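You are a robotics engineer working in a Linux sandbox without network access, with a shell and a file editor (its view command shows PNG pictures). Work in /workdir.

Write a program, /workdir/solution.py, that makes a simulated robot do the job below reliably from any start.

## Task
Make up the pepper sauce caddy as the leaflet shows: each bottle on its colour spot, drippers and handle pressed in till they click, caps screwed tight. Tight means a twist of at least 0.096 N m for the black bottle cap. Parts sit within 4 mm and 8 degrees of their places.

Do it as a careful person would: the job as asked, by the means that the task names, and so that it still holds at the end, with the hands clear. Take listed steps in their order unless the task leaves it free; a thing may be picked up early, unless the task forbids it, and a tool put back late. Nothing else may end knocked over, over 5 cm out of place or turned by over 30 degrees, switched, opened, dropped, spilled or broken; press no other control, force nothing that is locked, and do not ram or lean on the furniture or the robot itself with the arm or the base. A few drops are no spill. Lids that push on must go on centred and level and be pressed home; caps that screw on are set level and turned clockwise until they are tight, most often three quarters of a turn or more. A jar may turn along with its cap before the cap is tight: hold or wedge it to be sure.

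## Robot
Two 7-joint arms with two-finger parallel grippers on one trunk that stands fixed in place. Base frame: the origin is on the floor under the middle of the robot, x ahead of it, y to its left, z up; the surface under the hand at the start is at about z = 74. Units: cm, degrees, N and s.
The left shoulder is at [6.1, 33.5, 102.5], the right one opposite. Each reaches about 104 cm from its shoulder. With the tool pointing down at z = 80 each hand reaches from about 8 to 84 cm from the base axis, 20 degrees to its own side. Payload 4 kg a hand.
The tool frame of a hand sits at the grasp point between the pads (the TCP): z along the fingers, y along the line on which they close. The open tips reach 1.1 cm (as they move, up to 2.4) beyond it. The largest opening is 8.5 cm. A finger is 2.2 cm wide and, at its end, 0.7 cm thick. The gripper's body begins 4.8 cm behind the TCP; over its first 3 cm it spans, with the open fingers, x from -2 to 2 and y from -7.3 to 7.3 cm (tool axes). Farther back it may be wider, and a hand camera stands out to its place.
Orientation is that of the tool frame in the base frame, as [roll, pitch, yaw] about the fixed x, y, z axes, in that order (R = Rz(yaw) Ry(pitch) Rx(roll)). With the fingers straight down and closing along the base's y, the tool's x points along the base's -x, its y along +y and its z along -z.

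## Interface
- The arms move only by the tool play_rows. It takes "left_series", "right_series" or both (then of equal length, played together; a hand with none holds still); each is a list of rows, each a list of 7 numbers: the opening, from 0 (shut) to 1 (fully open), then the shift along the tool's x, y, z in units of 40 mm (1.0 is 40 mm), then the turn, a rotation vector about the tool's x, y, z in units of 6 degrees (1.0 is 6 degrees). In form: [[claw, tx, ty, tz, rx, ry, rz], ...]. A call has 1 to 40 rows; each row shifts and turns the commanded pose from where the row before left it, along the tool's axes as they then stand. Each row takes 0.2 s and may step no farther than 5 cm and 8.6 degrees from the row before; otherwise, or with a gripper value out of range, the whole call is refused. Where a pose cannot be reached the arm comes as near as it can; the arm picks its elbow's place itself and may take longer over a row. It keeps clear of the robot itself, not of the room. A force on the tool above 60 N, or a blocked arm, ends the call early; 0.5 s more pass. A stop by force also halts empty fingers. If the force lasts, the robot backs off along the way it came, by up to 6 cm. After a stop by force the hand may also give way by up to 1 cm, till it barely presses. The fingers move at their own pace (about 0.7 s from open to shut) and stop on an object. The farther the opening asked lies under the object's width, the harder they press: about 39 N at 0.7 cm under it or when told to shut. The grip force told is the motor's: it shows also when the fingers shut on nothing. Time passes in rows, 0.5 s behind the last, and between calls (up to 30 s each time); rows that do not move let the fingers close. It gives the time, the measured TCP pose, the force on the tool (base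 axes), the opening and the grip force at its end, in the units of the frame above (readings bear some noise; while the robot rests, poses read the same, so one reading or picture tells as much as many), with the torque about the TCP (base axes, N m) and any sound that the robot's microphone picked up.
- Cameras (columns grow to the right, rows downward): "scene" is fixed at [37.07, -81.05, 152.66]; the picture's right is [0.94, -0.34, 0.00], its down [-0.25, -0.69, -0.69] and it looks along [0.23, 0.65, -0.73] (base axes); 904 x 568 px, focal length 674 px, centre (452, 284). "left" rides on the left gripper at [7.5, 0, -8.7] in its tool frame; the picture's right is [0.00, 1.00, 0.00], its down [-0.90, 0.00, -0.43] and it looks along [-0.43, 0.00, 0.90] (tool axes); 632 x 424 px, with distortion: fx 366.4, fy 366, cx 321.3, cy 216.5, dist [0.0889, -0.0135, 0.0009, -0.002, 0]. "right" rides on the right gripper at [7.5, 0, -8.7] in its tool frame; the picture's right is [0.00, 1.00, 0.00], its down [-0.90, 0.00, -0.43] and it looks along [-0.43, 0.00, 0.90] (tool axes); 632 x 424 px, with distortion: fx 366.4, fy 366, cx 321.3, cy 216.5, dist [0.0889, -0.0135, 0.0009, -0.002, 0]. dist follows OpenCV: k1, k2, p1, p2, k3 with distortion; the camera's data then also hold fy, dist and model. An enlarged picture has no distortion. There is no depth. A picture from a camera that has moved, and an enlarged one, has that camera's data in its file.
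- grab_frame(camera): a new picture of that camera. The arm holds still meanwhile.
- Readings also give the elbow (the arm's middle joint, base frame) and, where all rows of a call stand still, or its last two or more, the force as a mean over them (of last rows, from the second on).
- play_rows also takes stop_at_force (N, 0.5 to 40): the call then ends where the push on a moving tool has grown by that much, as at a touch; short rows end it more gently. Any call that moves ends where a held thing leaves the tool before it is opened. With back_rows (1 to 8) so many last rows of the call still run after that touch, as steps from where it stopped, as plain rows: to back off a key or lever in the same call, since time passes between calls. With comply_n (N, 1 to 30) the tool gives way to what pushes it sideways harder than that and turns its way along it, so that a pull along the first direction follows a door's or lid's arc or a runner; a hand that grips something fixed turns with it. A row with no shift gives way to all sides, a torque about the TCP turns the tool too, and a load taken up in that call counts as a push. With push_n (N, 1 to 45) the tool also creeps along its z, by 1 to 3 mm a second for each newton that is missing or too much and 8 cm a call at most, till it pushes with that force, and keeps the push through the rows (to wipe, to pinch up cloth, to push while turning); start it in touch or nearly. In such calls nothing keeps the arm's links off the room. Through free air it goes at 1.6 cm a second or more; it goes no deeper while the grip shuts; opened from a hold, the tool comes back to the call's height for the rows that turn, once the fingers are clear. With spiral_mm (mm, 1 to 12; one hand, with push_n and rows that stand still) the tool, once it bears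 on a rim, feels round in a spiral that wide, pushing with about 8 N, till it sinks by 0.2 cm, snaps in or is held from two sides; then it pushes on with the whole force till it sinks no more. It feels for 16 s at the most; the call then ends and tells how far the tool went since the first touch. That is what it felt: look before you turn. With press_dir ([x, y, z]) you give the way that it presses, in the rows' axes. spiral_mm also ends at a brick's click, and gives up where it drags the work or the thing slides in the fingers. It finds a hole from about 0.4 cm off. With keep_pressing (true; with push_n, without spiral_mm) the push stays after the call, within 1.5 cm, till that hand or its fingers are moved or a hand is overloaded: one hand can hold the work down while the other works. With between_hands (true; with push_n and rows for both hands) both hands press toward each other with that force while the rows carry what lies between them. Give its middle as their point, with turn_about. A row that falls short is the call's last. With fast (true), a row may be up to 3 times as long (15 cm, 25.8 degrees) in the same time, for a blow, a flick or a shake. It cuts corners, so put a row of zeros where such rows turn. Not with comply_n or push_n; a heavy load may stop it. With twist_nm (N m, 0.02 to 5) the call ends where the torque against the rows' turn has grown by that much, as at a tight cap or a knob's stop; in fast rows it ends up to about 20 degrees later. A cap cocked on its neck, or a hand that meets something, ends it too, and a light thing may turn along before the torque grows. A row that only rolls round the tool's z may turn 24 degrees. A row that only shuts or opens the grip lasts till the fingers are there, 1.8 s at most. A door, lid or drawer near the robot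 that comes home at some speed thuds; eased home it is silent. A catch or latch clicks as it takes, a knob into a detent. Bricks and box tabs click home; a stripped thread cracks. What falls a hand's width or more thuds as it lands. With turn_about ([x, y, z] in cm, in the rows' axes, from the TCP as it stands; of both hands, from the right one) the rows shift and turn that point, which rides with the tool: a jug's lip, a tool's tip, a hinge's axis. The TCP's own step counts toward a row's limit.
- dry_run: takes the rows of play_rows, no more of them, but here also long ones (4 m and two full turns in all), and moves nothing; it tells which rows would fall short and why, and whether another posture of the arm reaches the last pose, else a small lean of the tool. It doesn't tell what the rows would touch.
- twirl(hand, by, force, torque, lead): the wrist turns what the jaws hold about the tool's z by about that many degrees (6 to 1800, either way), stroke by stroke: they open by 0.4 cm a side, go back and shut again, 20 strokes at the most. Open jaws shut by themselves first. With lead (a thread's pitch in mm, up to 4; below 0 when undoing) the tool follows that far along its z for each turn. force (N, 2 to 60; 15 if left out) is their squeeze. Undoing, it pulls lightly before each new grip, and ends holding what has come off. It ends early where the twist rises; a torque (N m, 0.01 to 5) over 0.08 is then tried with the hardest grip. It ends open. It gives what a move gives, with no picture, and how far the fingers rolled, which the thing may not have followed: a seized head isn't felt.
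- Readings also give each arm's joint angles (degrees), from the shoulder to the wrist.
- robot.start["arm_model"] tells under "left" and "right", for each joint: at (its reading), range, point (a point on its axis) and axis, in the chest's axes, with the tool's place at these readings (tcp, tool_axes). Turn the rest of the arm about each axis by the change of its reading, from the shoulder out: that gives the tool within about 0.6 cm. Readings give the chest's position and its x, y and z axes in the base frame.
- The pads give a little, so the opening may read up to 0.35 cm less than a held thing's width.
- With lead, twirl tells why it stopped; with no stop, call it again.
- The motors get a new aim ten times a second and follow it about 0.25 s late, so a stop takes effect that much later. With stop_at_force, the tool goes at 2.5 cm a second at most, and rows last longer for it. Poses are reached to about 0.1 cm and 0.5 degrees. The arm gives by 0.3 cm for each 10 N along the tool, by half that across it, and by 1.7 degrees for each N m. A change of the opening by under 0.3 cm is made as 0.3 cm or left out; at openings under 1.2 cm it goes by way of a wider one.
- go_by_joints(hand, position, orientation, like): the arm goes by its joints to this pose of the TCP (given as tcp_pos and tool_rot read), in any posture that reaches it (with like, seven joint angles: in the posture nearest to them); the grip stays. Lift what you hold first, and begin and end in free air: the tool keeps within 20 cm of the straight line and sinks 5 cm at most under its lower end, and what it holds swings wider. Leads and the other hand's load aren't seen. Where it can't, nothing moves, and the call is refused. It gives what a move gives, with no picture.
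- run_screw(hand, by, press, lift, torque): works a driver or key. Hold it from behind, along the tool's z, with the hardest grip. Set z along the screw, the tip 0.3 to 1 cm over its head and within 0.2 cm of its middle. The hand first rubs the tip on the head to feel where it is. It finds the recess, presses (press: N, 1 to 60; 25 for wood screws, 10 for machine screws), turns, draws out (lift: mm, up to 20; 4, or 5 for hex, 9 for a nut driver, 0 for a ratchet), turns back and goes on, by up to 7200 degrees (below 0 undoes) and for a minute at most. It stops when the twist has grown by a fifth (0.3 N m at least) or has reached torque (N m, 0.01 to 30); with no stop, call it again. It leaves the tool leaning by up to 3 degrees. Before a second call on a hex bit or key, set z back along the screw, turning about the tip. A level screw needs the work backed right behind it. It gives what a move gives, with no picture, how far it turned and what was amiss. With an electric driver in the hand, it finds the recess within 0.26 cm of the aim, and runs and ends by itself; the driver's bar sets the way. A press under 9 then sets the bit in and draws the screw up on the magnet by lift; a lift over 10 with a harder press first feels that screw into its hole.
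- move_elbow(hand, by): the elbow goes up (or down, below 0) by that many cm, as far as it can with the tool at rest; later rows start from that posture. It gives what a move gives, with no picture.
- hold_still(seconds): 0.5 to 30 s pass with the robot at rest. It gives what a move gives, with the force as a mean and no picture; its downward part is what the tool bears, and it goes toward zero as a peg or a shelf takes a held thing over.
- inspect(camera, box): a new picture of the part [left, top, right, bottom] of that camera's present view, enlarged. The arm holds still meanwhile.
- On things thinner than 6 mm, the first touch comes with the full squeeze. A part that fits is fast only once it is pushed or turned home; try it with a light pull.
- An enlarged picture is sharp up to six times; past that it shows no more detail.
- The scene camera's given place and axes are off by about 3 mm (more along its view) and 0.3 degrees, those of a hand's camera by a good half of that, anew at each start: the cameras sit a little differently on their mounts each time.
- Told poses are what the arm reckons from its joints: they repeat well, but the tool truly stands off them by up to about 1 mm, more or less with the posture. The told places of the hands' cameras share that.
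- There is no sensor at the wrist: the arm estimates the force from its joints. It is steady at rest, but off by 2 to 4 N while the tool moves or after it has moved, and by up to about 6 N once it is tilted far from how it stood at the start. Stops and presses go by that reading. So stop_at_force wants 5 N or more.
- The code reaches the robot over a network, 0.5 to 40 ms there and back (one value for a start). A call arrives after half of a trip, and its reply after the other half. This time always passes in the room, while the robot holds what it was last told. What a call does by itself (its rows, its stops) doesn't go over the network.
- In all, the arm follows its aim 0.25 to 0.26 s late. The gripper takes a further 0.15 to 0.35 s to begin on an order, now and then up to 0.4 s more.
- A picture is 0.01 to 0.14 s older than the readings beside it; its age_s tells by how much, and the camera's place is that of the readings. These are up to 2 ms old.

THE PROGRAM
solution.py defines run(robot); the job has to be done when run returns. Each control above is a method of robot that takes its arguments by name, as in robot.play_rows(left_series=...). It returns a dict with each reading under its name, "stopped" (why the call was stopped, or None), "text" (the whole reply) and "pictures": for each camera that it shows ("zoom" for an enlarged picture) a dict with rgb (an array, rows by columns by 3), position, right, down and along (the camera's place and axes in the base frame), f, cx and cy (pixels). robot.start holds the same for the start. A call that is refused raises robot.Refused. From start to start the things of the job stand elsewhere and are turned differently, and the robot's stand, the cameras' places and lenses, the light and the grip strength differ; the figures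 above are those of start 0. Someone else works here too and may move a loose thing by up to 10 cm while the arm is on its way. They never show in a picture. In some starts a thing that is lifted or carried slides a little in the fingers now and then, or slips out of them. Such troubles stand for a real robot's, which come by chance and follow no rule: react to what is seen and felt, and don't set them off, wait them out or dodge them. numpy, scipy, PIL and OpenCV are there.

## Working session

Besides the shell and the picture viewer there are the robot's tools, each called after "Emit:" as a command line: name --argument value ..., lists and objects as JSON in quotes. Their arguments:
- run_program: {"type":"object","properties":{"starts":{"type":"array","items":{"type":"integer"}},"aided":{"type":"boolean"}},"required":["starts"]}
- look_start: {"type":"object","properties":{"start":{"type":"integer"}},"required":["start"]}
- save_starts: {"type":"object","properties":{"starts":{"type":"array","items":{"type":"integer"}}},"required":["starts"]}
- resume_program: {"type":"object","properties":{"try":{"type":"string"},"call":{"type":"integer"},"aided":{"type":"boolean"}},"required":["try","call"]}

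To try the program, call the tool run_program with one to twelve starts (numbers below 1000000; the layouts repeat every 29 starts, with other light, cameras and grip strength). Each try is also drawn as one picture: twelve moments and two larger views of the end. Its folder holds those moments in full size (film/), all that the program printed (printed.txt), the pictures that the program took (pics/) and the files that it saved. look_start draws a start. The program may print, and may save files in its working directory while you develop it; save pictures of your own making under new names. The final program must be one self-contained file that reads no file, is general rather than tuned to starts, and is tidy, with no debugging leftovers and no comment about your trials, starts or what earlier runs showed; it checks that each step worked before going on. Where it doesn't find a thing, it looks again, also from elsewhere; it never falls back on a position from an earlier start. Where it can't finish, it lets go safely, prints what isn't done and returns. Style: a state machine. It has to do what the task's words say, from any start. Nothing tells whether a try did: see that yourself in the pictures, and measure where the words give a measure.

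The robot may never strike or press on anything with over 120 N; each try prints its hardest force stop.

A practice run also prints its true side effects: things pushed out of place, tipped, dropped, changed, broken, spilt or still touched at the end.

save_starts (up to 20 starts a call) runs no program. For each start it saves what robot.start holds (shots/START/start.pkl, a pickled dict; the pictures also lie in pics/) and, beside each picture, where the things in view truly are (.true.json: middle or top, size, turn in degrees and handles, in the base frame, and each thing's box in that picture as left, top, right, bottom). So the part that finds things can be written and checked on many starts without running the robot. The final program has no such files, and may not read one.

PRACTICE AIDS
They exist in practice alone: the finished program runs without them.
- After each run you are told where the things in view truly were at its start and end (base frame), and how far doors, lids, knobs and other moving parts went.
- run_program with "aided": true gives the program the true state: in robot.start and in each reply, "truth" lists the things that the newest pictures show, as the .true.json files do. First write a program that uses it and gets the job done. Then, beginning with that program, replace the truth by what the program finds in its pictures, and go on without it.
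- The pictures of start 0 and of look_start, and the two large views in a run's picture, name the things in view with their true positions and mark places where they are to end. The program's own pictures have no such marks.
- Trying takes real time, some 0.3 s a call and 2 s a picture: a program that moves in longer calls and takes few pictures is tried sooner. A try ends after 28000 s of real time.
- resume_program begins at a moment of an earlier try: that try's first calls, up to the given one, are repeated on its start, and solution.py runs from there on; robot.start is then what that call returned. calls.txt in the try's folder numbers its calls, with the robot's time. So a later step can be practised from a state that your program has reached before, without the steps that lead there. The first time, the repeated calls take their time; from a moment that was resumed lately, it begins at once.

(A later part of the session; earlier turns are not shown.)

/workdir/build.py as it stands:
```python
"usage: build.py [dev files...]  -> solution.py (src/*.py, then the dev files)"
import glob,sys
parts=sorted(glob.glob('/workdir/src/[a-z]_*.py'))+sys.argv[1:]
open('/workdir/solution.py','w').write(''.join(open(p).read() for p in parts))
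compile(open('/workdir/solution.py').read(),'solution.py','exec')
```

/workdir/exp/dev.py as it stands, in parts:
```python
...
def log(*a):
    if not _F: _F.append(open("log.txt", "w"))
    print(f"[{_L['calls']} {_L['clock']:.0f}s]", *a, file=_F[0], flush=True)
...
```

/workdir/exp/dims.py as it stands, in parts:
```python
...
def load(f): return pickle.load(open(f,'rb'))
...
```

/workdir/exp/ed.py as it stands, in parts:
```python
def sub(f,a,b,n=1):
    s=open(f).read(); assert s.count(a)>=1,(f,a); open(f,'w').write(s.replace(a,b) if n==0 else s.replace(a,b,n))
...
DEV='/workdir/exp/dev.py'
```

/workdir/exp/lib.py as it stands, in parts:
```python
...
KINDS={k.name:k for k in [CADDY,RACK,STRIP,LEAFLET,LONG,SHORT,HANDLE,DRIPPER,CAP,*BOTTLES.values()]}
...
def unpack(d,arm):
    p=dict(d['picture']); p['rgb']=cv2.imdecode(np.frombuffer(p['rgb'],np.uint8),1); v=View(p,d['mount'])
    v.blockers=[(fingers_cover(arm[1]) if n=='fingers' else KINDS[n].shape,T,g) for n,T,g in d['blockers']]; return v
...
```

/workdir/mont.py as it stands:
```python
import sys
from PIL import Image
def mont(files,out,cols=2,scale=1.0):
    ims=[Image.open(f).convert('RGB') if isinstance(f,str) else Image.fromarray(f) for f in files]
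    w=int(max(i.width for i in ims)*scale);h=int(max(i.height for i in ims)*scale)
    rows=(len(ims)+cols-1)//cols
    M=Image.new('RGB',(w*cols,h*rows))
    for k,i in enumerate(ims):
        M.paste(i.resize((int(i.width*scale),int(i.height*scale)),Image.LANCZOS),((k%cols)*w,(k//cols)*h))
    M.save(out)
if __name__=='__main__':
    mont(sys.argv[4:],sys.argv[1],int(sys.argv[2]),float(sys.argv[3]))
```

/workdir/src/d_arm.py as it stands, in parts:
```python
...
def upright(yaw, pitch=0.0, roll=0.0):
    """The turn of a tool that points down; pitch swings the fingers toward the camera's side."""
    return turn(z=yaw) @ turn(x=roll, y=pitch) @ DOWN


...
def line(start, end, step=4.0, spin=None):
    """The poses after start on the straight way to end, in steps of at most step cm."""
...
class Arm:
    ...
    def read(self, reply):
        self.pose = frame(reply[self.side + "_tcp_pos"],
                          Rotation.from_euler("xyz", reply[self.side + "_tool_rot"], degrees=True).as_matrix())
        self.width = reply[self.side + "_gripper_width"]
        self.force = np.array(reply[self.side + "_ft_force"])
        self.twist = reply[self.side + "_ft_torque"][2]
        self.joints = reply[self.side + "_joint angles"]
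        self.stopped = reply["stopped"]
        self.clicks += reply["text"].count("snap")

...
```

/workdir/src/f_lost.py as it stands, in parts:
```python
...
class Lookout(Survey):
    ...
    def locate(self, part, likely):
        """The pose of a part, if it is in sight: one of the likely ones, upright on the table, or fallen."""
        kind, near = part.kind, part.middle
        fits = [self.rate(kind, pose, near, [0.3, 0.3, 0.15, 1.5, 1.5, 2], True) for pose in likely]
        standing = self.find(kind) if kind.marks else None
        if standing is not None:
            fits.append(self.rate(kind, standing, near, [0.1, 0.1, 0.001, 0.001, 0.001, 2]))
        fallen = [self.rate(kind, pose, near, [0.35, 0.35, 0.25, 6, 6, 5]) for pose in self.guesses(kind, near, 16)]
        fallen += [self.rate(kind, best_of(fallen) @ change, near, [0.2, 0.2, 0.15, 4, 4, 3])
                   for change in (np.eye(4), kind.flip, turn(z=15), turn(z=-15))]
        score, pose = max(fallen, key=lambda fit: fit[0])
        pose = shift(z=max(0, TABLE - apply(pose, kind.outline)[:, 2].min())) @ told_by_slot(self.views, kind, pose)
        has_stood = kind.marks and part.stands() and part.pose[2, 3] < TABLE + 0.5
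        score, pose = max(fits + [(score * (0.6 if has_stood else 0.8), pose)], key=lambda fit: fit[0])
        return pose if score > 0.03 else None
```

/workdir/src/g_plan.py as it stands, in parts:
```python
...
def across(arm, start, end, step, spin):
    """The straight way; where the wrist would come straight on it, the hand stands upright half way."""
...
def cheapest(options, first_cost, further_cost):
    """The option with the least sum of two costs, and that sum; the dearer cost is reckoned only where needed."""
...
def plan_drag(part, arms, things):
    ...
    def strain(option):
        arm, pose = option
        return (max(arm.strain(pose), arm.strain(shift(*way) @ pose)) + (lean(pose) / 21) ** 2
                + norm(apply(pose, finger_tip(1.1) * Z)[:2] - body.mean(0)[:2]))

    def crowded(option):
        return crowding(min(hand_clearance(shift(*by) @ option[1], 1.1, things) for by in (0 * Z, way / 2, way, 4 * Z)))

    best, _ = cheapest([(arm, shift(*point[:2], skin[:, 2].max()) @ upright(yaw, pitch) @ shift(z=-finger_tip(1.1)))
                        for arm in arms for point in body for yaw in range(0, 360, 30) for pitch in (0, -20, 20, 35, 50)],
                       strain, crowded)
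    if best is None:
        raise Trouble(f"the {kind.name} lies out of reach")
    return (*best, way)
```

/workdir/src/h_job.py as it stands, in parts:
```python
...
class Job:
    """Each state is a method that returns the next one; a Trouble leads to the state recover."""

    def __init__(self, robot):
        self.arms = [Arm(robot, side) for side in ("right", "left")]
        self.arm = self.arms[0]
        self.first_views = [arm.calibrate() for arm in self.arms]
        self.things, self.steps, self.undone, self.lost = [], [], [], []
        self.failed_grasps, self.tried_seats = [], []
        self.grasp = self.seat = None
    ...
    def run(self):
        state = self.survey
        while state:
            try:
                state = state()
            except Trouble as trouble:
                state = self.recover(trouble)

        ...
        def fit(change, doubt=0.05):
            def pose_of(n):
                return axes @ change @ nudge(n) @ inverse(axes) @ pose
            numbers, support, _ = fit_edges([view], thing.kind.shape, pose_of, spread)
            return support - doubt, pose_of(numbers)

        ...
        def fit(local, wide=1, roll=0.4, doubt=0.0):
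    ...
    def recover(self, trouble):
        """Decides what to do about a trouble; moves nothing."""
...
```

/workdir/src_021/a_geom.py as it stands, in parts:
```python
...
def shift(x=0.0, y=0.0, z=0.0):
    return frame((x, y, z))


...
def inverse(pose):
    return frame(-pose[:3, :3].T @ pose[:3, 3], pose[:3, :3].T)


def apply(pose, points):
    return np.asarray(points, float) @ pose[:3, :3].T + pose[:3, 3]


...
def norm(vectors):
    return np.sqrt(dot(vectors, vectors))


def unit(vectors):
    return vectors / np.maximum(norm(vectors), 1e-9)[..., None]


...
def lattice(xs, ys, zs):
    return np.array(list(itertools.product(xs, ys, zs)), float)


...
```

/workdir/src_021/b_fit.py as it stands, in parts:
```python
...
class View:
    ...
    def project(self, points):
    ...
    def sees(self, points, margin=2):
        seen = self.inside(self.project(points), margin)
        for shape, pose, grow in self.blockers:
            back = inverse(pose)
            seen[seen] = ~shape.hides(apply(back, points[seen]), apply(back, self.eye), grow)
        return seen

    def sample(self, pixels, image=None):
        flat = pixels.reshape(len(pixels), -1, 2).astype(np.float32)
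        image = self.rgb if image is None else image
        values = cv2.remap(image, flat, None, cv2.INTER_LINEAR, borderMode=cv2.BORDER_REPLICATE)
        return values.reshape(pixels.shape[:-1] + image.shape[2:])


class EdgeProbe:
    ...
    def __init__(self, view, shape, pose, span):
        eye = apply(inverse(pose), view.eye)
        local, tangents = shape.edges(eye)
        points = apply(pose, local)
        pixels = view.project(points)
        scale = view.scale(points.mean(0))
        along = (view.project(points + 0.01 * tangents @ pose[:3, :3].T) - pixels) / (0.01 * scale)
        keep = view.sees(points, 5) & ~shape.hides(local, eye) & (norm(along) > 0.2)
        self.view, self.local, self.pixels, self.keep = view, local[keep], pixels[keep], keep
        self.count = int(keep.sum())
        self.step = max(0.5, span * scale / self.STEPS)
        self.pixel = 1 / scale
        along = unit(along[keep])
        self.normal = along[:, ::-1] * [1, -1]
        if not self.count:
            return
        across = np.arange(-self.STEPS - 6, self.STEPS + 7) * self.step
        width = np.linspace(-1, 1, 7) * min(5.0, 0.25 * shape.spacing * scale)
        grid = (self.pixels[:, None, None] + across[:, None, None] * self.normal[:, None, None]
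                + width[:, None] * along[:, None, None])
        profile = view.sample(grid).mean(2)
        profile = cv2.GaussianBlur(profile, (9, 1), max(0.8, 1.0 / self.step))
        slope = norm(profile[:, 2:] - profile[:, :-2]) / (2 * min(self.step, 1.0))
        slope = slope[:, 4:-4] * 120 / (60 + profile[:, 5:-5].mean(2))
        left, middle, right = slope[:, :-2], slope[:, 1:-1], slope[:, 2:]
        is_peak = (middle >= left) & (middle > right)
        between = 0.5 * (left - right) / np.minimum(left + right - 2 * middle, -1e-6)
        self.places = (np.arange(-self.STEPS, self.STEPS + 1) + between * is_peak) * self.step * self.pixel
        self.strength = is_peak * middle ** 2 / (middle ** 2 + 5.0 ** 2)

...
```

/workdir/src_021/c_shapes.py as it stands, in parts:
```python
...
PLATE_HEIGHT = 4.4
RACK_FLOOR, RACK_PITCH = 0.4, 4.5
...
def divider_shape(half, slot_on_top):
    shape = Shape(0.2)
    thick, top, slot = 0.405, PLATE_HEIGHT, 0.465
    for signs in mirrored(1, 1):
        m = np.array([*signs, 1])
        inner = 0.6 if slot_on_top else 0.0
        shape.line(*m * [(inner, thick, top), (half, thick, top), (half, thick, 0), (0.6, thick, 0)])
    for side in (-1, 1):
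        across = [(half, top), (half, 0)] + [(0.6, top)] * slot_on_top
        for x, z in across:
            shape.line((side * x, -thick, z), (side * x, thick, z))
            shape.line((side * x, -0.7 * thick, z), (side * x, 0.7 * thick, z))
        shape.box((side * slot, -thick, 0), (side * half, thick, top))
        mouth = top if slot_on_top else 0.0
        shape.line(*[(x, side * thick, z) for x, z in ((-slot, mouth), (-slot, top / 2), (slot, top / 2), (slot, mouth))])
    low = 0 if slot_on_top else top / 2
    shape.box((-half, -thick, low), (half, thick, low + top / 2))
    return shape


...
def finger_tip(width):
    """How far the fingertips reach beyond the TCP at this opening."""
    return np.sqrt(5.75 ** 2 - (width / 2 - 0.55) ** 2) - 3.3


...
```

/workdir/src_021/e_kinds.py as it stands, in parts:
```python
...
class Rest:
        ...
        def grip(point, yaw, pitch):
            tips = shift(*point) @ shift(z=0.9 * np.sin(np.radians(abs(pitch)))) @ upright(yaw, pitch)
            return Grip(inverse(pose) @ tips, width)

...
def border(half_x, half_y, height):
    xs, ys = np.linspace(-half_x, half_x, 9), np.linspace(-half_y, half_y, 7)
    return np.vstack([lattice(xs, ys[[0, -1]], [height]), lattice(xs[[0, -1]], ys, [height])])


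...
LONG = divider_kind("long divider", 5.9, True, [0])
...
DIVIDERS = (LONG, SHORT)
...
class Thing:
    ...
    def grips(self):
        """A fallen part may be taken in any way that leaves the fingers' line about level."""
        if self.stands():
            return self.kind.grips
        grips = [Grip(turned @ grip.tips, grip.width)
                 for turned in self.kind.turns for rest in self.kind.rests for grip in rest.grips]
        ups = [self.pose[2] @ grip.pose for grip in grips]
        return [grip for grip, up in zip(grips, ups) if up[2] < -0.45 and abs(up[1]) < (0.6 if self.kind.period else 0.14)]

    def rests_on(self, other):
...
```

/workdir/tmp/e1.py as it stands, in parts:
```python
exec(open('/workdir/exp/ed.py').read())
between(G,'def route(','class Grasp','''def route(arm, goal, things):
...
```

```bash
cd /workdir; cat exp/dev.py exp/drop.py exp/drops2.py exp/ed.py sm.py; cat exp/t_fall.py exp/t_fall2.py; ls tmp | head -80
```

```text
# ---------------- development logging only ----------------
import pickle, traceback, time
np.set_printoptions(precision=2, suppress=True, linewidth=200)
_L = dict(calls=0, clock=0, truth=[], fits=[], job=None, seen=set(), states=[])
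_F = []
def log(*a):
    if not _F: _F.append(open("log.txt", "w"))
    print(f"[{_L['calls']} {_L['clock']:.0f}s]", *a, file=_F[0], flush=True)
_STD = ("clock", "left_", "right_", "chest", "left joints", "right joints")
_call = Arm.call
def call(self, control, **k):
    _L["calls"] += 1
    r = _call(self, control, **k)
    _L["clock"] = r.get("clock", _L["clock"])
    _L["g"] = r.get(self.side + "_grasp_force", _L.get("g"))
    if "truth" in r: _L["truth"] = r["truth"]
    if _L["state"] == "tighten": _L.setdefault("tz", []).append(self.twist)
    if control == "dry_run":
        if "short" in r["text"]: log("    dry_run", r["text"][:300])
    elif control not in ("inspect", "grab_frame"):
        extra = [l for l in r["text"].split("\n") if not l.startswith(_STD)]
        opts = {a: b for a, b in k.items() if "series" not in a and a not in ("hand", "press_dir", "position", "orientation", "like")}
        extra = [l for l in extra if not l.startswith("stopped in")]
        if extra or r["stopped"] or control != "play_rows" or ("push_n" in opts and _L["state"] != "tighten"):
            off = self.pose[:3, 3] - self.aim[:3, 3]
            log("    ", control, opts, "off", off, "F", self.force, "T", np.array(r[self.side + "_ft_torque"]), "w", self.width, "|", r["stopped"], "|", " / ".join(extra)[:400])
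    return r
Arm.call = call
_NAMES = {id(k.shape): k.name for k in [CADDY, RACK, STRIP, LEAFLET, LONG, SHORT, HANDLE, DRIPPER, CAP, *BOTTLES.values()]}
_View_init = View.__init__
def _vi(self, picture, mount=np.eye(4)):
    _View_init(self, picture, mount); self.picture, self.mount = picture, mount
View.__init__ = _vi
def _pack(v):
    p = dict(v.picture); p["rgb"] = cv2.imencode(".png", p["rgb"])[1].tobytes()
    return dict(picture=p, mount=v.mount, blockers=[(_NAMES.get(id(s), "fingers"), T, g) for s, T, g in v.blockers])
_look = Arm.look
def look(self, points=None):
    v = _look(self, points); v.arm = (self.pose, self.width); _L["view"] = v; return v
Arm.look = look
def _true_of(pose):
    best = None
    for t in _L["truth"]:
        d = np.array([t["centre"][0], t["centre"][1], t["foot_top_z"][0]]) - pose[:3, 3]
        if best is None or norm(d) < norm(best[0]): best = (d, t)
    return "" if best is None else f"true {best[1]['name'][:9]} d{best[0]} yaw{wrap(best[1]['yaw'] - heading(pose), 90):.0f} tilt{best[1]['tilt']}"
def _true_mid(thing):
    t = min(_L["truth"], key=lambda t: norm(t["centre"] - thing.middle), default=None)
    return "" if t is None else f"true {t['name'][:9]} d{t['centre'] - thing.middle} tilt{t['tilt']}"
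def _six(d): return np.concatenate([d[:3, 3], rotation_vector(d)])
def _keep(tag, thing, before, after, support):
    v = _L["view"]
    _L["fits"].append(dict(tag=tag, call=_L["calls"], state=_L["state"], kind=thing.kind.name, before=before, after=after, support=support, view=_pack(v), arm=v.arm, truth=_L["truth"]))
_sight = Job.sight
def sight(self, thing, *a, **k):
    before = thing.pose; r = _sight(self, thing, *a, **k)
    log(f"   #{len(_L['fits'])} see {thing.kind.name} sup {r[0]:.2f}", _six(inverse(before) @ r[1]), _true_of(r[1]))
    _keep("see", thing, before, r[1], r[0]); return r
Job.sight = sight
_sl = Job.sight_load
def sight_load(self, *a, **k):
    part = self.arm.held; before = part.local; r = _sl(self, *a, **k); T = self.arm.pose
    d = np.concatenate([r[1][:3, 3] - before[:3, 3], rotation_vector(r[1] @ inverse(before))])
    log(f"   #{len(_L['fits'])} load {part.kind.name} sup {r[0]:.2f}", d, _true_of(T @ r[1]))
    _keep("load", part, T @ before, T @ r[1], r[0]); return r
Job.sight_load = sight_load
ONLY = None; SIDE_LOOK = False
class _Stop(Exception): pass
_locate = Lookout.locate
def locate(self, part, likely):
    rates = []; r0 = self.rate
    def rate(*a):
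        r = r0(*a); rates.append(r); return r
    self.rate = rate; p = _locate(self, part, likely)
    log("    locate", " ".join(f"{s:.2f}" for s, _ in rates)); return p
Lookout.locate = locate
_Survey_init = Survey.__init__
def _si(self, views):
    _L.setdefault("surveys", []).append(dict(views=[(_pack(v), getattr(v, "arm", (None, 8.5))) for v in views], truth=_L["truth"], state=_snapshot(_L["job"]),
        lost=[_L["job"].things.index(t) for t in _L["job"].lost], call=_L["calls"]))
    _Survey_init(self, views)
Survey.__init__ = _si
def _wrap_state(name):
    f = getattr(Job, name)
    def g(self, *a):
        _L["state"] = name; c0 = _L["calls"]
        if name == "plan": _L["states"].append((c0, _snapshot(self)))
        if name == "recover": log("TROUBLE", *a)
        if name == "tighten":
            b = self.step.base.pose; g = lambda n: min([t for t in _L["truth"] if n in t["name"]] or [dict(yaw=0, centre=[0, 0, 0])], key=lambda t: norm(t["centre"][:2] - b[:2, 3]))
            log(f"before caddy {g('gift')['yaw']} bottle-caddy {wrap(g('sauce')['yaw'] - g('gift')['yaw'], 90)} cap-bottle {wrap(g('cap')['yaw'] - g('sauce')['yaw'])}")
        r = f(self, *a)
        note = ""
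        if name == "survey" and ONLY: self.steps = [s for s in self.steps if ONLY(s)]
        if name == "search": note = "; ".join(f"found {t.kind.name} at {t.middle} up {t.pose[2, :3]} " + _true_mid(t) for t in self.lost)
        if name == "tighten":
            b = self.step.base.pose; g = lambda n: min([t for t in _L["truth"] if n in t["name"]] or [dict(yaw=0, centre=[0, 0, 0])], key=lambda t: norm(t["centre"][:2] - b[:2, 3]))
            note = f"caddy {g('gift')['yaw']} bottle-caddy {wrap(g('sauce')['yaw'] - g('gift')['yaw'], 90)} cap-bottle {wrap(g('cap')['yaw'] - g('sauce')['yaw'])} z {g('cap')['centre'][2]} tz {_L.pop('tz', [])}"
        if name == "plan" and self.steps and self.grasp:
            note = f"== {self.step.name}: {self.grasp.arm.side} lean {lean(self.step.part.pose @ self.grasp.grip):.0f} at {self.step.part.pose[:2, 3]}" + ("" if self.step.base else f" -> {self.seat[:3, 3]} up {self.seat[2, :3]} lean {lean(self.seat @ self.grasp.grip):.0f}")
        if name in ("enter", "lower", "press", "set_down") and self.steps and self.arm.held:
            note = f"left {_six(inverse(self.seat_pose()) @ self.step.part.pose)} misses {self.step.misses}"
        if name == "take": note = f"w {self.arm.width} g {_L.get('g')} F {self.arm.force}"
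        if note or name in ("survey", "finish"): log(name, note)
        return r
    g.__name__ = name
    setattr(Job, name, g)
for _n in [n for n in "survey plan approach take carry aim enter lower set_down miss press push_home screw run_down tighten back_off release check finish recover search lift_clear give_up drag resume".split() if hasattr(Job, n)]: _wrap_state(_n)
_KINDS = {k.name: k for k in [CADDY, RACK, STRIP, LEAFLET, LONG, SHORT, HANDLE, DRIPPER, CAP, *BOTTLES.values()]}
class _P(pickle.Pickler):
    def persistent_id(self, o):
        if isinstance(o, Kind): return ("kind", o.name)
        if isinstance(o, Arm): return ("arm", o.side)
        if isinstance(o, type) and o.__name__ in ("Thing", "Step", "Grasp"): return ("class", o.__name__)
def _snapshot(job):
    idx = {id(t): i for i, t in enumerate(job.things)}
    conv = lambda v: ("thing", idx[id(v)]) if isinstance(v, Thing) else ("kind", v.name) if isinstance(v, Kind) else ("plain", None) if isinstance(v, Rest) else ("arm", v.side) if isinstance(v, Arm) else ("array", v.tolist()) if isinstance(v, np.ndarray) else ("plain", v)
    return dict(things=[{a: conv(b) for a, b in vars(t).items()} for t in job.things], steps=[{a: conv(b) for a, b in vars(s).items()} for s in job.steps],
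                arm=job.arm.side, arms={a.side: (a.camera.tolist(), a.mount.tolist()) for a in job.arms})
_L["state"] = ""
def run(robot):
    job = _L["job"] = Job(robot); t0 = time.time()
    try:
        job.run()
    except Exception:
        log(traceback.format_exc()); print(traceback.format_exc()[-600:])
    finally:
        log("END real", round(time.time() - t0), "left", len(job.steps))
        pickle.dump(dict(surveys=_L.get("surveys"), fits=_L["fits"], states=_L["states"]), open("log.pkl", "wb"))

# ---- development only: forced drops
_RNG = None
def DROP(job, step): return None
_carry = Job.carry
def carry(self):
    k = DROP(self, self.step)
    if k is None or getattr(self.step, "dropped", 0) or self.step.is_detour: return _carry(self)
    self.step.dropped = 1; arm = self.arm
    path = route(arm, self.tool_over_seat(self.hover_height(self.seat_pose())), self.obstacles())
    if k: arm.follow(path[:k])
    part = arm.held; arm.opening = arm.width + 0.7; arm.held = None
    arm.follow(path[k:k + 2] if k else [arm.aim] * 2)
    part.put(arm.pose @ part.local, None)
    log("FORCED DROP", k, "at", part.pose[:3, 3])
    raise Trouble(f"the {part.kind.name} was dropped")
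Job.carry = carry
_init = Job.__init__
def _ji(self, robot):
    global _RNG, _SEED
    _SEED = int(robot.start["pictures"]["scene"]["rgb"][::7, ::7].sum() % 9973)
    _RNG = np.random.default_rng(_SEED); _init(self, robot)
Job.__init__ = _ji
ONLY = lambda s: s.kind in (CADDY, LONG, SHORT, HANDLE) or "brown" in s.name or "green" in s.name
def DROP(job, step):
    if step.kind is CADDY: return None
    chance = 0.0 if "bottle" in step.kind.name else 1.0 if step.kind is HANDLE else 0.5
    if _RNG.random() >= chance: return None
    return int(_RNG.choice([0, 1, 2, 3] if step.kind in (LONG, SHORT, HANDLE) else [0, 1, 2, 3, 5]))
def sub(f,a,b,n=1):
    s=open(f).read(); assert s.count(a)>=1,(f,a); open(f,'w').write(s.replace(a,b) if n==0 else s.replace(a,b,n))
def between(f,a,b,new):
    s=open(f).read(); i=s.index(a); j=s.index(b,i) if b else len(s); open(f,'w').write(s[:i]+new+s[j:])
A,B,C,D,K,F,G,J=['/workdir/src/'+n for n in 'a_geom.py b_fit.py c_shapes.py d_arm.py e_kinds.py f_find.py g_plan.py h_job.py'.split()]
DEV='/workdir/exp/dev.py'
"compact per-step summary of runs: sm.py prefix"
import sys,glob,re
for d in sorted(glob.glob(f'runs/{sys.argv[1]}*'),key=lambda s:(s[:8],int(s.split('start')[1].split('_')[0]))):
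    out=[]; t=open(d+'/log.txt').read()
    for blk in re.split(r'\n(?=\[\d+ \d+s\] plan ==)',t)[1:]:
        m=re.match(r'.*plan == (\w+)(?: of the)? ?(\w*).*?: (\w)\w+ lean (\d+)',blk)
        sup=[float(x) for x in re.findall(r'sup (\d\.\d+)',blk)]
        ent=len(re.findall(r'\] enter left',blk)); rolled=re.findall(r'rolled: ([\d]+)',blk); pushes=len(re.findall('push_n',blk))
        s=f"{m[1][:3]}{m[3]}{m[4] if m[4]!='0' else ''}"+(f" x{ent}" if ent>1 else '')+(f" s{min(sup):.2f}".replace('0.','.') if sup and min(sup)<.55 else '')+(f" r{'+'.join(rolled)}" if rolled else '')+(f" p{pushes}" if pushes>1 else '')
        for tr in re.findall(r'TROUBLE (.*)',blk): s+=f" [{tr[:48]}]"
        out.append(s)
    print(d[5:],'|'.join(out),re.findall(r'END.*',t))
exec(open('/workdir/exp/lib.py').read())
import os
def cases(prefix):
    for d in sorted(glob.glob(f'/workdir/runs/{prefix}*')):
        L=runlog(os.path.basename(d))
        for i,s in enumerate(L['surveys'] or []):
            if s['lost']: yield os.path.basename(d),i,s
def things_of(s):
    ts=[Thing(KINDS[t['kind'][1]],np.array(t['local'][1])) for t in s['state']['things']]
    for t,d in zip(ts,s['state']['things']):
        if d['carrier'][0]=='thing': t.carrier=ts[d['carrier'][1]]
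    return ts
TN={'long divider':'long pale','short divider':'short dark','handle':'caddy handle','cap':'black','dripper':'white',**{c+' bottle':c for c in COLOURS},'caddy':'gift'}
def true_of(s,t):
    c=[x for x in s['truth'] if x['name'].startswith(TN[t.kind.name])]
    return min(c,key=lambda x:norm(x['centre']-t.middle),default=None)
def crop(v,p,items=(),half=75,scale=2):
    im=draw(v,items,scale); u=(v.project(np.array(p,float))*scale).astype(int); h=half*scale
    im=np.pad(im,((h,h),(h,h),(0,0))); u=np.clip(u,0,np.array(im.shape[1::-1])-2*h)
    return im[u[1]:u[1]+2*h,u[0]:u[0]+2*h]
exec(open('/workdir/exp/t_fall.py').read())
import time
FIX={'start87':nudge([0.13,0.1,0.63,-0.02,-0.01,-0.03])}
ENDS={'022_start71':dict(centre=np.array([56.6,32.2,75.6]),tilt=125)}
for spec in sys.argv[1:]:
  pre,_,idx=spec.partition(':')
  for n,(r,i,s) in enumerate(cases(pre)):
    if idx and str(n) not in idx.split(','): continue
    ts=things_of(s); t=ts[s['lost'][-1]]; tr=true_of(s,t) or ENDS.get(r)
    if tr is None: continue
    if r.endswith('start87'):
        for v in s['views']:
            if abs(v[0]['mount'][1,3]-.38)<.02: v[0]['mount']=FIX['start87']
    t0=time.time(); views=[unpack(*v) for v in s['views']]
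    L=Lookout(views,[x for x in ts if not x.rests_on(t) and x.carrier is not None or x.carrier is None and x is not t],'dark wood' if t.kind is SHORT else 'solid')
    rates=[]; r0=L.rate
    def rate(*a):
        x=r0(*a); rates.append(x); return x
    L.rate=rate
    rack=[x for x in ts if x.kind is RACK][0]
    p=L.locate(t,[rack.pose@IN_RACK[t.kind]@shift(z=1)@turn(x=a)@shift(z=-1) for a in ((0,-7,7) if t.kind is HANDLE else (0,))] if t.kind in IN_RACK else []) if t.kind.rests else L.find(t.kind)
    err=lambda p:norm(apply(p,t.kind.middle)-tr['centre'])
    print(r,n,t.kind.name,f"{time.time()-t0:.0f}s tilt {tr['tilt']} ->",'none' if p is None else f"{err(p):.2f} t{np.degrees(np.arccos(p[2,2])):.0f}",f"first {[(round(float(x[0]),2),round(float(err(x[1])),1)) for x in rates[:1]]} right {max([x[0] for x in rates if err(x[1])<=.6],default=0):.2f}",'wrong',f"{max([x[0] for x in rates if err(x[1])>1],default=0):.2f}",flush=True)
    if p is not None and t.kind in DIVIDERS:
        pickle.dump((t.kind.name,p,s['views']),open(f'/workdir/tmp/div_{r}_{n}.pkl','wb'))
a.png
b.png
c.png
c1z_fit.pkl
c3z_fit.pkl
div_021_start67_0.pkl
div_021_start67_1.pkl
div_021_start71_0.pkl
div_021_start71_1.pkl
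div_022_start67_0.pkl
div_022_start67_1.pkl
div_022_start67_2.pkl
div_022_start67_7.pkl
div_022_start69_0.pkl
div_022_start69_1.pkl
div_022_start69_2.pkl
div_022_start69_3.pkl
div_022_start71_0.pkl
div_022_start71_1.pkl
div_022_start87_0.pkl
div_022_start91_0.pkl
div_022_start91_1.pkl
div_022_start91_2.pkl
div_022_start91_3.pkl
div_022_start91_4.pkl
div_022_start91_5.pkl
div_022_start95_1.pkl
div_022_start95_2.pkl
div_022_start95_3.pkl
e.py
e1.py
f1
f2
fake_0.txt
fake_1.txt
fake_11.txt
fake_12.txt
fake_13.txt
fake_2.txt
fake_3.txt
fake_4.txt
fake_5.txt
fake_6.txt
fake_7.txt
fake_9.txt
lf0.png
lf1.png
lf10.png
lf11.png
lf12.png
lf5.png
lf6.png
lf9.png
m1.py
m2.py
m3.py
m4.py
m5.py
m6.py
m7.py
o1
o1.txt
o2
sc.png
src_008
src_011
src_014
src_019
ts.py
v.py
x.py
```

```bash
cd /workdir; cat exp/lib.py; cat > tmp/ov.py <<'E'
exec(open('/workdir/exp/t_fall.py').read())
rows=[]
for f in sorted(glob.glob('/workdir/tmp/div_022*.pkl')):
    name,p,vs=pickle.load(open(f,'rb')); k=KINDS[name]; views=[unpack(*v) for v in vs]
    def plain(pose):
        total = 0.0
        for view in views:
            eye = apply(inverse(pose), view.eye)
            heights = np.linspace(0.4, 1.8, 6) + PLATE_HEIGHT / 2 * (k is LONG)
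            points = apply(pose, lattice([-1.1, 0, 1.1], [0.4 * np.sign(eye[1])], heights)).reshape(3, -1, 3)
            left, slot, right = view.sample(view.project(points), np.log(view.rgb + 10))
            total += unit(eye)[1] ** 2 * (np.minimum(norm(slot - left), norm(slot - right)) * view.sees(points[1])).mean()
        return total
    print(f[-20:],name,np.round(p[2,:3],2),'%.3f %.3f'%(plain(p),plain(p@k.flip)))
E
python3 tmp/ov.py
```

```text
import glob,json,pickle,sys
for _f in sorted(glob.glob('/workdir/src/[a-z]_*.py')): exec(compile(open(_f).read(),_f,'exec'))
exec(open('/workdir/exp/dims.py').read())
from PIL import Image
sys.path.insert(0,'/workdir')
from mont import mont
np.set_printoptions(precision=2,suppress=True,linewidth=170)
def start(s): return load(f'/workdir/shots/{s}/start.pkl')
def truth(s):
    th={}
    for c in ('scene','left','right'):
        for t in json.load(open(f'/workdir/shots/{s}/pics/000_{c}.true.json'))['things']: th[(t['name'],tuple(t['centre']))]=t
    return list(th.values())
def survey_views(s):
    d=load(glob.glob(f'/workdir/runs/*_start{s}/survey.pkl')[0]); out=[]
    for p,m,T,w in d['views']:
        v=View(p,m); v.blockers.append((fingers_cover(w),T,0.15)); out.append(v)
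    return out,list(d['truth'].values())
def tpose(t): return shift(t['centre'][0],t['centre'][1],t['foot_top_z'][0])@turn(z=t['yaw'])
SURV=[0,1,2,3,4,5,6,7,9,11,12,13]
KINDS={k.name:k for k in [CADDY,RACK,STRIP,LEAFLET,LONG,SHORT,HANDLE,DRIPPER,CAP,*BOTTLES.values()]}
NAME={'gift caddy':CADDY,'short dark divider':RACK,'dripper rack':STRIP,'white dripper':DRIPPER,'black bottle cap':CAP,**{c+' sauce bottle':BOTTLES[c] for c in COLOURS}}
def unpack(d,arm):
    p=dict(d['picture']); p['rgb']=cv2.imdecode(np.frombuffer(p['rgb'],np.uint8),1); v=View(p,d['mount'])
    v.blockers=[(fingers_cover(arm[1]) if n=='fingers' else KINDS[n].shape,T,g) for n,T,g in d['blockers']]; return v
def runlog(r): return load(f'/workdir/runs/{r}/log.pkl')
def show_fits(r,idx,out='/workdir/tmp/a.png',cols=3,scale=.85):
    L=runlog(r); ims=[]
    for i in idx:
        f=L['fits'][i]; v=unpack(f['view'],f['arm']); ims.append(draw(v,[(KINDS[f['kind']].shape,f['after'])]))
    mont(ims,out,cols,scale)
iv_022_start67_0.pkl long divider [-0.   -0.82 -0.57] 2.670 0.128
iv_022_start67_1.pkl long divider [ 0.   -1.   -0.01] 2.965 0.200
iv_022_start67_2.pkl long divider [ 0.01 -1.    0.04] 4.063 0.218
iv_022_start67_7.pkl long divider [-0.01 -1.    0.  ] 2.992 0.172
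iv_022_start69_0.pkl long divider [-0.    0.01  1.  ] 0.097 0.072
iv_022_start69_1.pkl long divider [-0.  0.  1.] 0.120 0.080
iv_022_start69_2.pkl long divider [-0.   -0.01 -1.  ] 0.203 0.029
iv_022_start69_3.pkl long divider [-0.01  0.    1.  ] 0.090 0.029
iv_022_start71_0.pkl short divider [ 0.01 -0.88  0.48] 1.987 0.159
iv_022_start71_1.pkl short divider [ 0.   -0.81 -0.58] 2.496 0.113
iv_022_start87_0.pkl long divider [-0. -0.  1.] 0.228 0.105
iv_022_start91_0.pkl long divider [ 0.01  0.83 -0.56] 3.854 0.219
iv_022_start91_1.pkl long divider [-0.   -1.    0.01] 3.298 0.199
iv_022_start91_2.pkl long divider [-0.01 -1.   -0.  ] 3.886 0.250
iv_022_start91_3.pkl long divider [-0.01 -1.   -0.03] 3.807 0.246
iv_022_start91_4.pkl long divider [-0.01  0.   -1.  ] 0.042 0.029
iv_022_start91_5.pkl long divider [-0.    0.01 -1.  ] 0.361 0.048
iv_022_start95_1.pkl long divider [-0.   -0.84 -0.54] 3.934 0.197
iv_022_start95_2.pkl long divider [-0.01 -1.   -0.  ] 4.310 0.235
iv_022_start95_3.pkl long divider [-0.01 -1.    0.01] 3.517 0.260
```

```bash
cd /workdir; awk 'length>120{print FILENAME": "FNR": "$0}' src/*.py; python3 -m pyflakes --version; python3 build.py; python3 - <<'E'
import ast,re,collections
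s=open('/workdir/solution.py').read()
t=ast.parse(s)
names=set()
for n in ast.walk(t):
    if isinstance(n,(ast.FunctionDef,ast.ClassDef)): names.add(n.name)
    if isinstance(n,ast.Name) and isinstance(n.ctx,ast.Store): names.add(n.id)
    if isinstance(n,ast.Attribute) and isinstance(n.ctx,ast.Store): names.add(n.attr)
    if isinstance(n,ast.arg): names.add(n.arg)
for n in sorted(names):
    c=len(re.findall(r'\b'+n+r'\b',s))
    if c<2: print(n,c)
stores=collections.Counter(n.attr for n in ast.walk(t) if isinstance(n,ast.Attribute) and isinstance(n.ctx,ast.Store))
loads=collections.Counter(n.attr for n in ast.walk(t) if isinstance(n,ast.Attribute) and isinstance(n.ctx,ast.Load))
print([a for a in stores if a not in loads])
E
```

```text
src/c_shapes.py: 59:         shape.line(*[(x, side * thick, z) for x, z in ((-slot, mouth), (-slot, top / 2), (slot, top / 2), (slot, mouth))])
src/e_kinds.py: 91:             [("solid", border(8.8, 5.3, 0.4)), ("clear", border(10.4, 6.9, 0.4)), ("pine", border(8.5, 1, 2.4) + 4.5 * Y),
src/e_kinds.py: 144:         return [grip for grip, up in zip(grips, ups) if up[2] < -0.45 and abs(up[1]) < (0.6 if self.kind.period else 0.14)]
src/f_lost.py: 12:             total += unit(eye)[1] ** 2 * (np.minimum(norm(slot - left), norm(slot - right)) * view.sees(points[1])).mean()
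src/f_lost.py: 91:             looks = np.array([view.sample(at, field[..., 2:]) for view, at, field in zip(self.views, pixels, self.fields)])
src/g_plan.py: 96:                 return line(start, up, step) + [up] + across(arm, up, over, step, spin) + [over] + line(over, goal, step)
src/g_plan.py: 265:                         for arm in arms for point in body for yaw in range(0, 360, 30) for pitch in (0, -20, 20, 35, 50)],
src/h_job.py: 280:             best, more = cheapest(np.argsort(strains)[np.unique(np.geomspace(1, len(seats), 48).round()).astype(int) - 1],
['force', 'keep']
python3.13: No module named pyflakes
```

```bash
cd /workdir; cp -r src src_022; cat > tmp/e.py <<'E'
exec(open('/workdir/exp/ed.py').read())
LO='/workdir/src/f_lost.py'
sub(C,'''        mouth = top if slot_on_top else 0.0
        shape.line(*[(x, side * thick, z) for x, z in ((-slot, mouth), (-slot, top / 2), (slot, top / 2), (slot, mouth))])
''','''        mouth, y = top if slot_on_top else 0.0, side * thick
        shape.line((-slot, y, mouth), (-slot, y, top / 2), (slot, y, top / 2), (slot, y, mouth))
''')
sub(K,'''            [("solid", border(8.8, 5.3, 0.4)), ("clear", border(10.4, 6.9, 0.4)), ("pine", border(8.5, 1, 2.4) + 4.5 * Y),
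             ("solid",''','''            [("solid", border(8.8, 5.3, 0.4)), ("clear", border(10.4, 6.9, 0.4)),
             ("pine", border(8.5, 1, 2.4) + RACK_PITCH * Y),
             ("solid",''')
sub(K,'''        ups = [self.pose[2] @ grip.pose for grip in grips]
        return [grip for grip, up in zip(grips, ups) if up[2] < -0.45 and abs(up[1]) < (0.6 if self.kind.period else 0.14)]
''','''        ups, slope = [self.pose[2] @ grip.pose for grip in grips], 0.6 if self.kind.period else 0.14
        return [grip for grip, up in zip(grips, ups) if up[2] < -0.45 and abs(up[1]) < slope]
''')
sub(LO,'''            total += unit(eye)[1] ** 2 * (np.minimum(norm(slot - left), norm(slot - right)) * view.sees(points[1])).mean()
''','''            contrast = np.minimum(norm(slot - left), norm(slot - right)) * view.sees(points[1])
            total += unit(eye)[1] ** 2 * contrast.mean()
''')
sub(LO,'''            looks = np.array([view.sample(at, field[..., 2:]) for view, at, field in zip(self.views, pixels, self.fields)])
''','''            looks = np.array([view.sample(at, field[..., 2:])
                              for view, at, field in zip(self.views, pixels, self.fields)])
''')
sub(LO,'''        score, pose = max(fallen, key=lambda fit: fit[0])
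        pose = shift(''','''        score, pose = max(fallen, key=lambda fit: fit[0])
        if kind in DIVIDERS and pose[:3, 2] @ part.pose[:3, 2] < 0:
            pose = pose @ kind.flip
        pose = shift(''')
sub(G,'''                return line(start, up, step) + [up] + across(arm, up, over, step, spin) + [over] + line(over, goal, step)
''','''                return [*line(start, up, step), up, *across(arm, up, over, step, spin), over, *line(over, goal, step)]
''')
sub(G,'''    best, _ = cheapest([(arm, shift(*point[:2], skin[:, 2].max()) @ upright(yaw, pitch) @ shift(z=-finger_tip(1.1)))
                        for arm in arms for point in body for yaw in range(0, 360, 30) for pitch in (0, -20, 20, 35, 50)],
                       strain, crowded)
''','''    poses = [shift(*point[:2], skin[:, 2].max()) @ upright(yaw, pitch) @ shift(z=-finger_tip(1.1))
             for point in body for yaw in range(0, 360, 30) for pitch in (0, -20, 20, 35, 50)]
    best, _ = cheapest(itertools.product(arms, poses), strain, crowded)
''')
sub(J,'''            best, more = cheapest(np.argsort(strains)[np.unique(np.geomspace(1, len(seats), 48).round()).astype(int) - 1],
                                  strains.__getitem__, crowded)
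''','''            ranks = np.unique(np.geomspace(1, len(seats), 48).round()).astype(int) - 1
            best, more = cheapest(np.argsort(strains)[ranks], strains.__getitem__, crowded)
''')
sub(B,'''        self.view, self.local, self.pixels, self.keep = view, local[keep], pixels[keep], keep
''','''        self.view, self.local, self.pixels = view, local[keep], pixels[keep]
''')
sub(D,'''        self.force = np.array(reply[self.side + "_ft_force"])
''','')
sub(DEV,'''_call = Arm.call
''','''_read = Arm.read
def _rd(self, reply):
    _read(self, reply); self.force = np.array(reply[self.side + "_ft_force"])
Arm.read = _rd
_call = Arm.call
''')
sub(J,'''            except Trouble as trouble:
                state''','''            except (Trouble, ValueError, cv2.error) as trouble:
                state''')
sub(J,'''"""Each state is a method that returns the next one; a Trouble leads to the state recover."""''','''"""Each state is a method that returns the next one.

    A Trouble, or pictures from which nothing can be reckoned, lead to the state recover."""''')
sub(DEV,'''        if name == "recover": log("TROUBLE", *a)''','''        if name == "recover": log("TROUBLE", *a, "" if isinstance(a[0], Trouble) else "\\n" + "".join(traceback.format_exception(a[0])))''')
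E
python3 tmp/e.py; awk 'length>120{print FILENAME": "FNR": "$0}' src/*.py; grep -n "\.keep" exp/*.py src/*.py | head; python3 exp/t_fall2.py 022_start91:4,5 022_start69:0,1,2,3 022_start87:0 2>&1 | tail
```

```text
exp/dims.py:47:                T=pose_fn(e,j); l=sh.edges(apply(inverse(T),v.eye))[0][p.keep]
022_start91 4 long divider 18s tilt 0 -> 0.45 t1 first [(0.0, 13.8)] right 0.30 wrong 0.20
022_start91 5 long divider 17s tilt 180 -> 0.15 t180 first [(0.0, 23.7)] right 0.40 wrong 0.10
022_start69 0 long divider 17s tilt 0 -> 0.06 t1 first [(0.11, 0.1)] right 0.11 wrong 0.02
022_start69 1 long divider 17s tilt 0 -> 0.11 t0 first [(0.0, 36.7)] right 0.35 wrong 0.09
022_start69 2 long divider 18s tilt 180 -> 0.26 t180 first [(-0.0, 71.4)] right 0.41 wrong 0.18
022_start69 3 long divider 28s tilt 0 -> 0.10 t0 first [(0.0, 17.2)] right 0.35 wrong 0.11
022_start87 0 long divider 18s tilt 0 -> 0.06 t0 first [(0.25, 0.1)] right 0.25 wrong 0.04
```

```bash
cd /workdir; grep -h "TROUBLE\|FORCED\|plan ==\|search found" runs/022_start69/log.txt | cut -c1-220 | head -50; echo; grep -h "TROUBLE\|FORCED\|plan ==\|search found" runs/022_start91/log.txt | cut -c1-220 | head -50; nproc
```

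```text
[27 45s] plan == long divider: left lean 0 at [62.65 25.53]
[38 75s] FORCED DROP 3 at [61.77 22.93 86.01]
[38 75s] TROUBLE the long divider was dropped
[52 97s] search found long divider at [62.68 25.66 76.6 ] up [0. 0. 1.] true long pale d[ 0.02 -0.06 -0.  ] tilt0
[52 97s] plan == long divider: left lean 0 at [62.68 25.66]
[74 143s] TROUBLE the long divider has swung in the fingers
[84 158s] TROUBLE the long divider does not sit in its place
[97 178s] search found long divider at [35.92 -0.07 76.23] up [-0. -0. -1.] true long pale d[ 0.08  0.07 -0.03] tilt0
[97 178s] plan == set down: left lean 45 at [35.91 -0.08] -> [ 51.  -24.8  79.9] up [1. 0. 0.] lean 45
[116 228s] plan == set down: right lean 45 at [ 51.  -24.8] -> [ 51. -45.  74.] up [0. 0. 1.] lean 45
[137 270s] TROUBLE the long divider does not sit in its place
[150 295s] search found long divider at [ 50.95 -44.85  76.41] up [-0.   -0.01 -1.  ] true long pale d[ 0.15 -0.05 -0.21] tilt180
[150 295s] plan == set down: right lean 45 at [ 50.93 -44.86] -> [ 51.  -42.8  79.9] up [1. 0. 0.] lean 45
[165 340s] plan == set down: right lean 60 at [ 51.  -42.8] -> [ 51. -33.  74.] up [0. 0. 1.] lean 30
[168 345s] plan == set down: right lean 59 at [ 51.03 -46.78] -> [ 51. -33.  74.] up [0. 0. 1.] lean 30
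[171 354s] plan == set down: right lean 45 at [ 51.03 -42.91] -> [60.  9. 74.] up [0. 0. 1.] lean 45
[188 388s] TROUBLE the long divider does not sit in its place
[218 445s] search found long divider at [60.1   8.81 75.91] up [-0.01 -0.   -1.  ] true long pale d[-0.    0.09  0.29] tilt0
[218 445s] plan == set down: right lean 45 at [60.11  8.8 ] -> [57.   6.8 79.9] up [-1. -0.  0.] lean 45
[237 507s] plan == set down: left lean 45 at [57.   6.8] -> [ 60. -18.  74.] up [0. 0. 1.] lean 45
[257 543s] TROUBLE the long divider does not sit in its place
[274 571s] search found long divider at [ 60.18 -17.95  76.33] up [ 0. -0. -1.] 
[274 571s] TROUBLE no clear grip on the long divider

[26 41s] plan == long divider: left lean 0 at [73.02 31.29]
[36 70s] FORCED DROP 0 at [73.16 31.26 77.35]
[36 70s] TROUBLE the long divider was dropped
[50 96s] search found long divider at [71.23 31.48 75.57] up [ 0.01  0.83 -0.56] true long pale d[0.07 0.22 0.03] tilt125
[50 96s] plan == long divider: left lean 56 at [72.99 31.03]
[69 155s] search found long divider at [66.08 31.79 74.25] up [-0.   -1.    0.01] true long pale d[0.02 0.11 0.15] tilt90
[69 155s] plan == long divider: left lean 89 at [68.2  31.22]
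[88 216s] search found long divider at [62.22 31.77 74.27] up [-0.01 -1.   -0.  ] true long pale d[-0.02  0.13  0.13] tilt90
[88 216s] plan == long divider: left lean 90 at [64.34 31.21]
[126 328s] search found long divider at [58.23 31.8  74.37] up [-0.01 -1.   -0.03] true long pale d[0.07 0.1  0.03] tilt90
[126 328s] plan == set down: left lean 30 at [60.37 31.26] -> [56.2 18.  79.9] up [-1. -0.  0.] lean 60
[143 385s] plan == set down: right lean 45 at [56.2 18. ] -> [60. 27. 74.] up [0. 0. 1.] lean 45
[163 428s] TROUBLE the long divider does not sit in its place
[179 453s] search found long divider at [60.04 26.64 76.47] up [-0.01  0.   -1.  ] true long pale d[-0.24  0.26 -0.27] tilt0
[179 453s] plan == set down: left lean 44 at [60.05 26.62] -> [63.  30.8 79.9] up [-1. -0.  0.] lean 45
[195 498s] plan == set down: left lean 45 at [63.  30.8] -> [63. 39. 74.] up [0. 0. 1.] lean 45
[198 504s] plan == set down: left lean 46 at [63.14 35.41] -> [60. 39. 74.] up [0. 0. 1.] lean 45
[217 532s] plan == long divider: left lean 0 at [60. 39.]
[220 540s] plan == set down: left lean 45 at [59.82 39.2 ] -> [63.  38.2 79.9] up [1. 0. 0.] lean 45
[237 567s] plan == set down: left lean 45 at [63.  38.2] -> [51. 21. 74.] up [0. 0. 1.] lean 45
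[253 600s] TROUBLE the long divider does not sit in its place
[266 618s] search found long divider at [51.09 20.95 76.09] up [-0.    0.01 -1.  ] true long pale d[0.01 0.15 0.11] tilt180
[266 618s] plan == set down: left lean 45 at [51.09 20.97] -> [60.  23.2 79.9] up [-1. -0.  0.] lean 45
[283 668s] TROUBLE no clear grip on the long divider
2
```

```bash
cd /workdir; sed -i 's/\[p\.keep\]/[:p.count]/' exp/dims.py; python3 build.py exp/dev.py exp/drop.py exp/drops2.py
```

```text
(no output)
```

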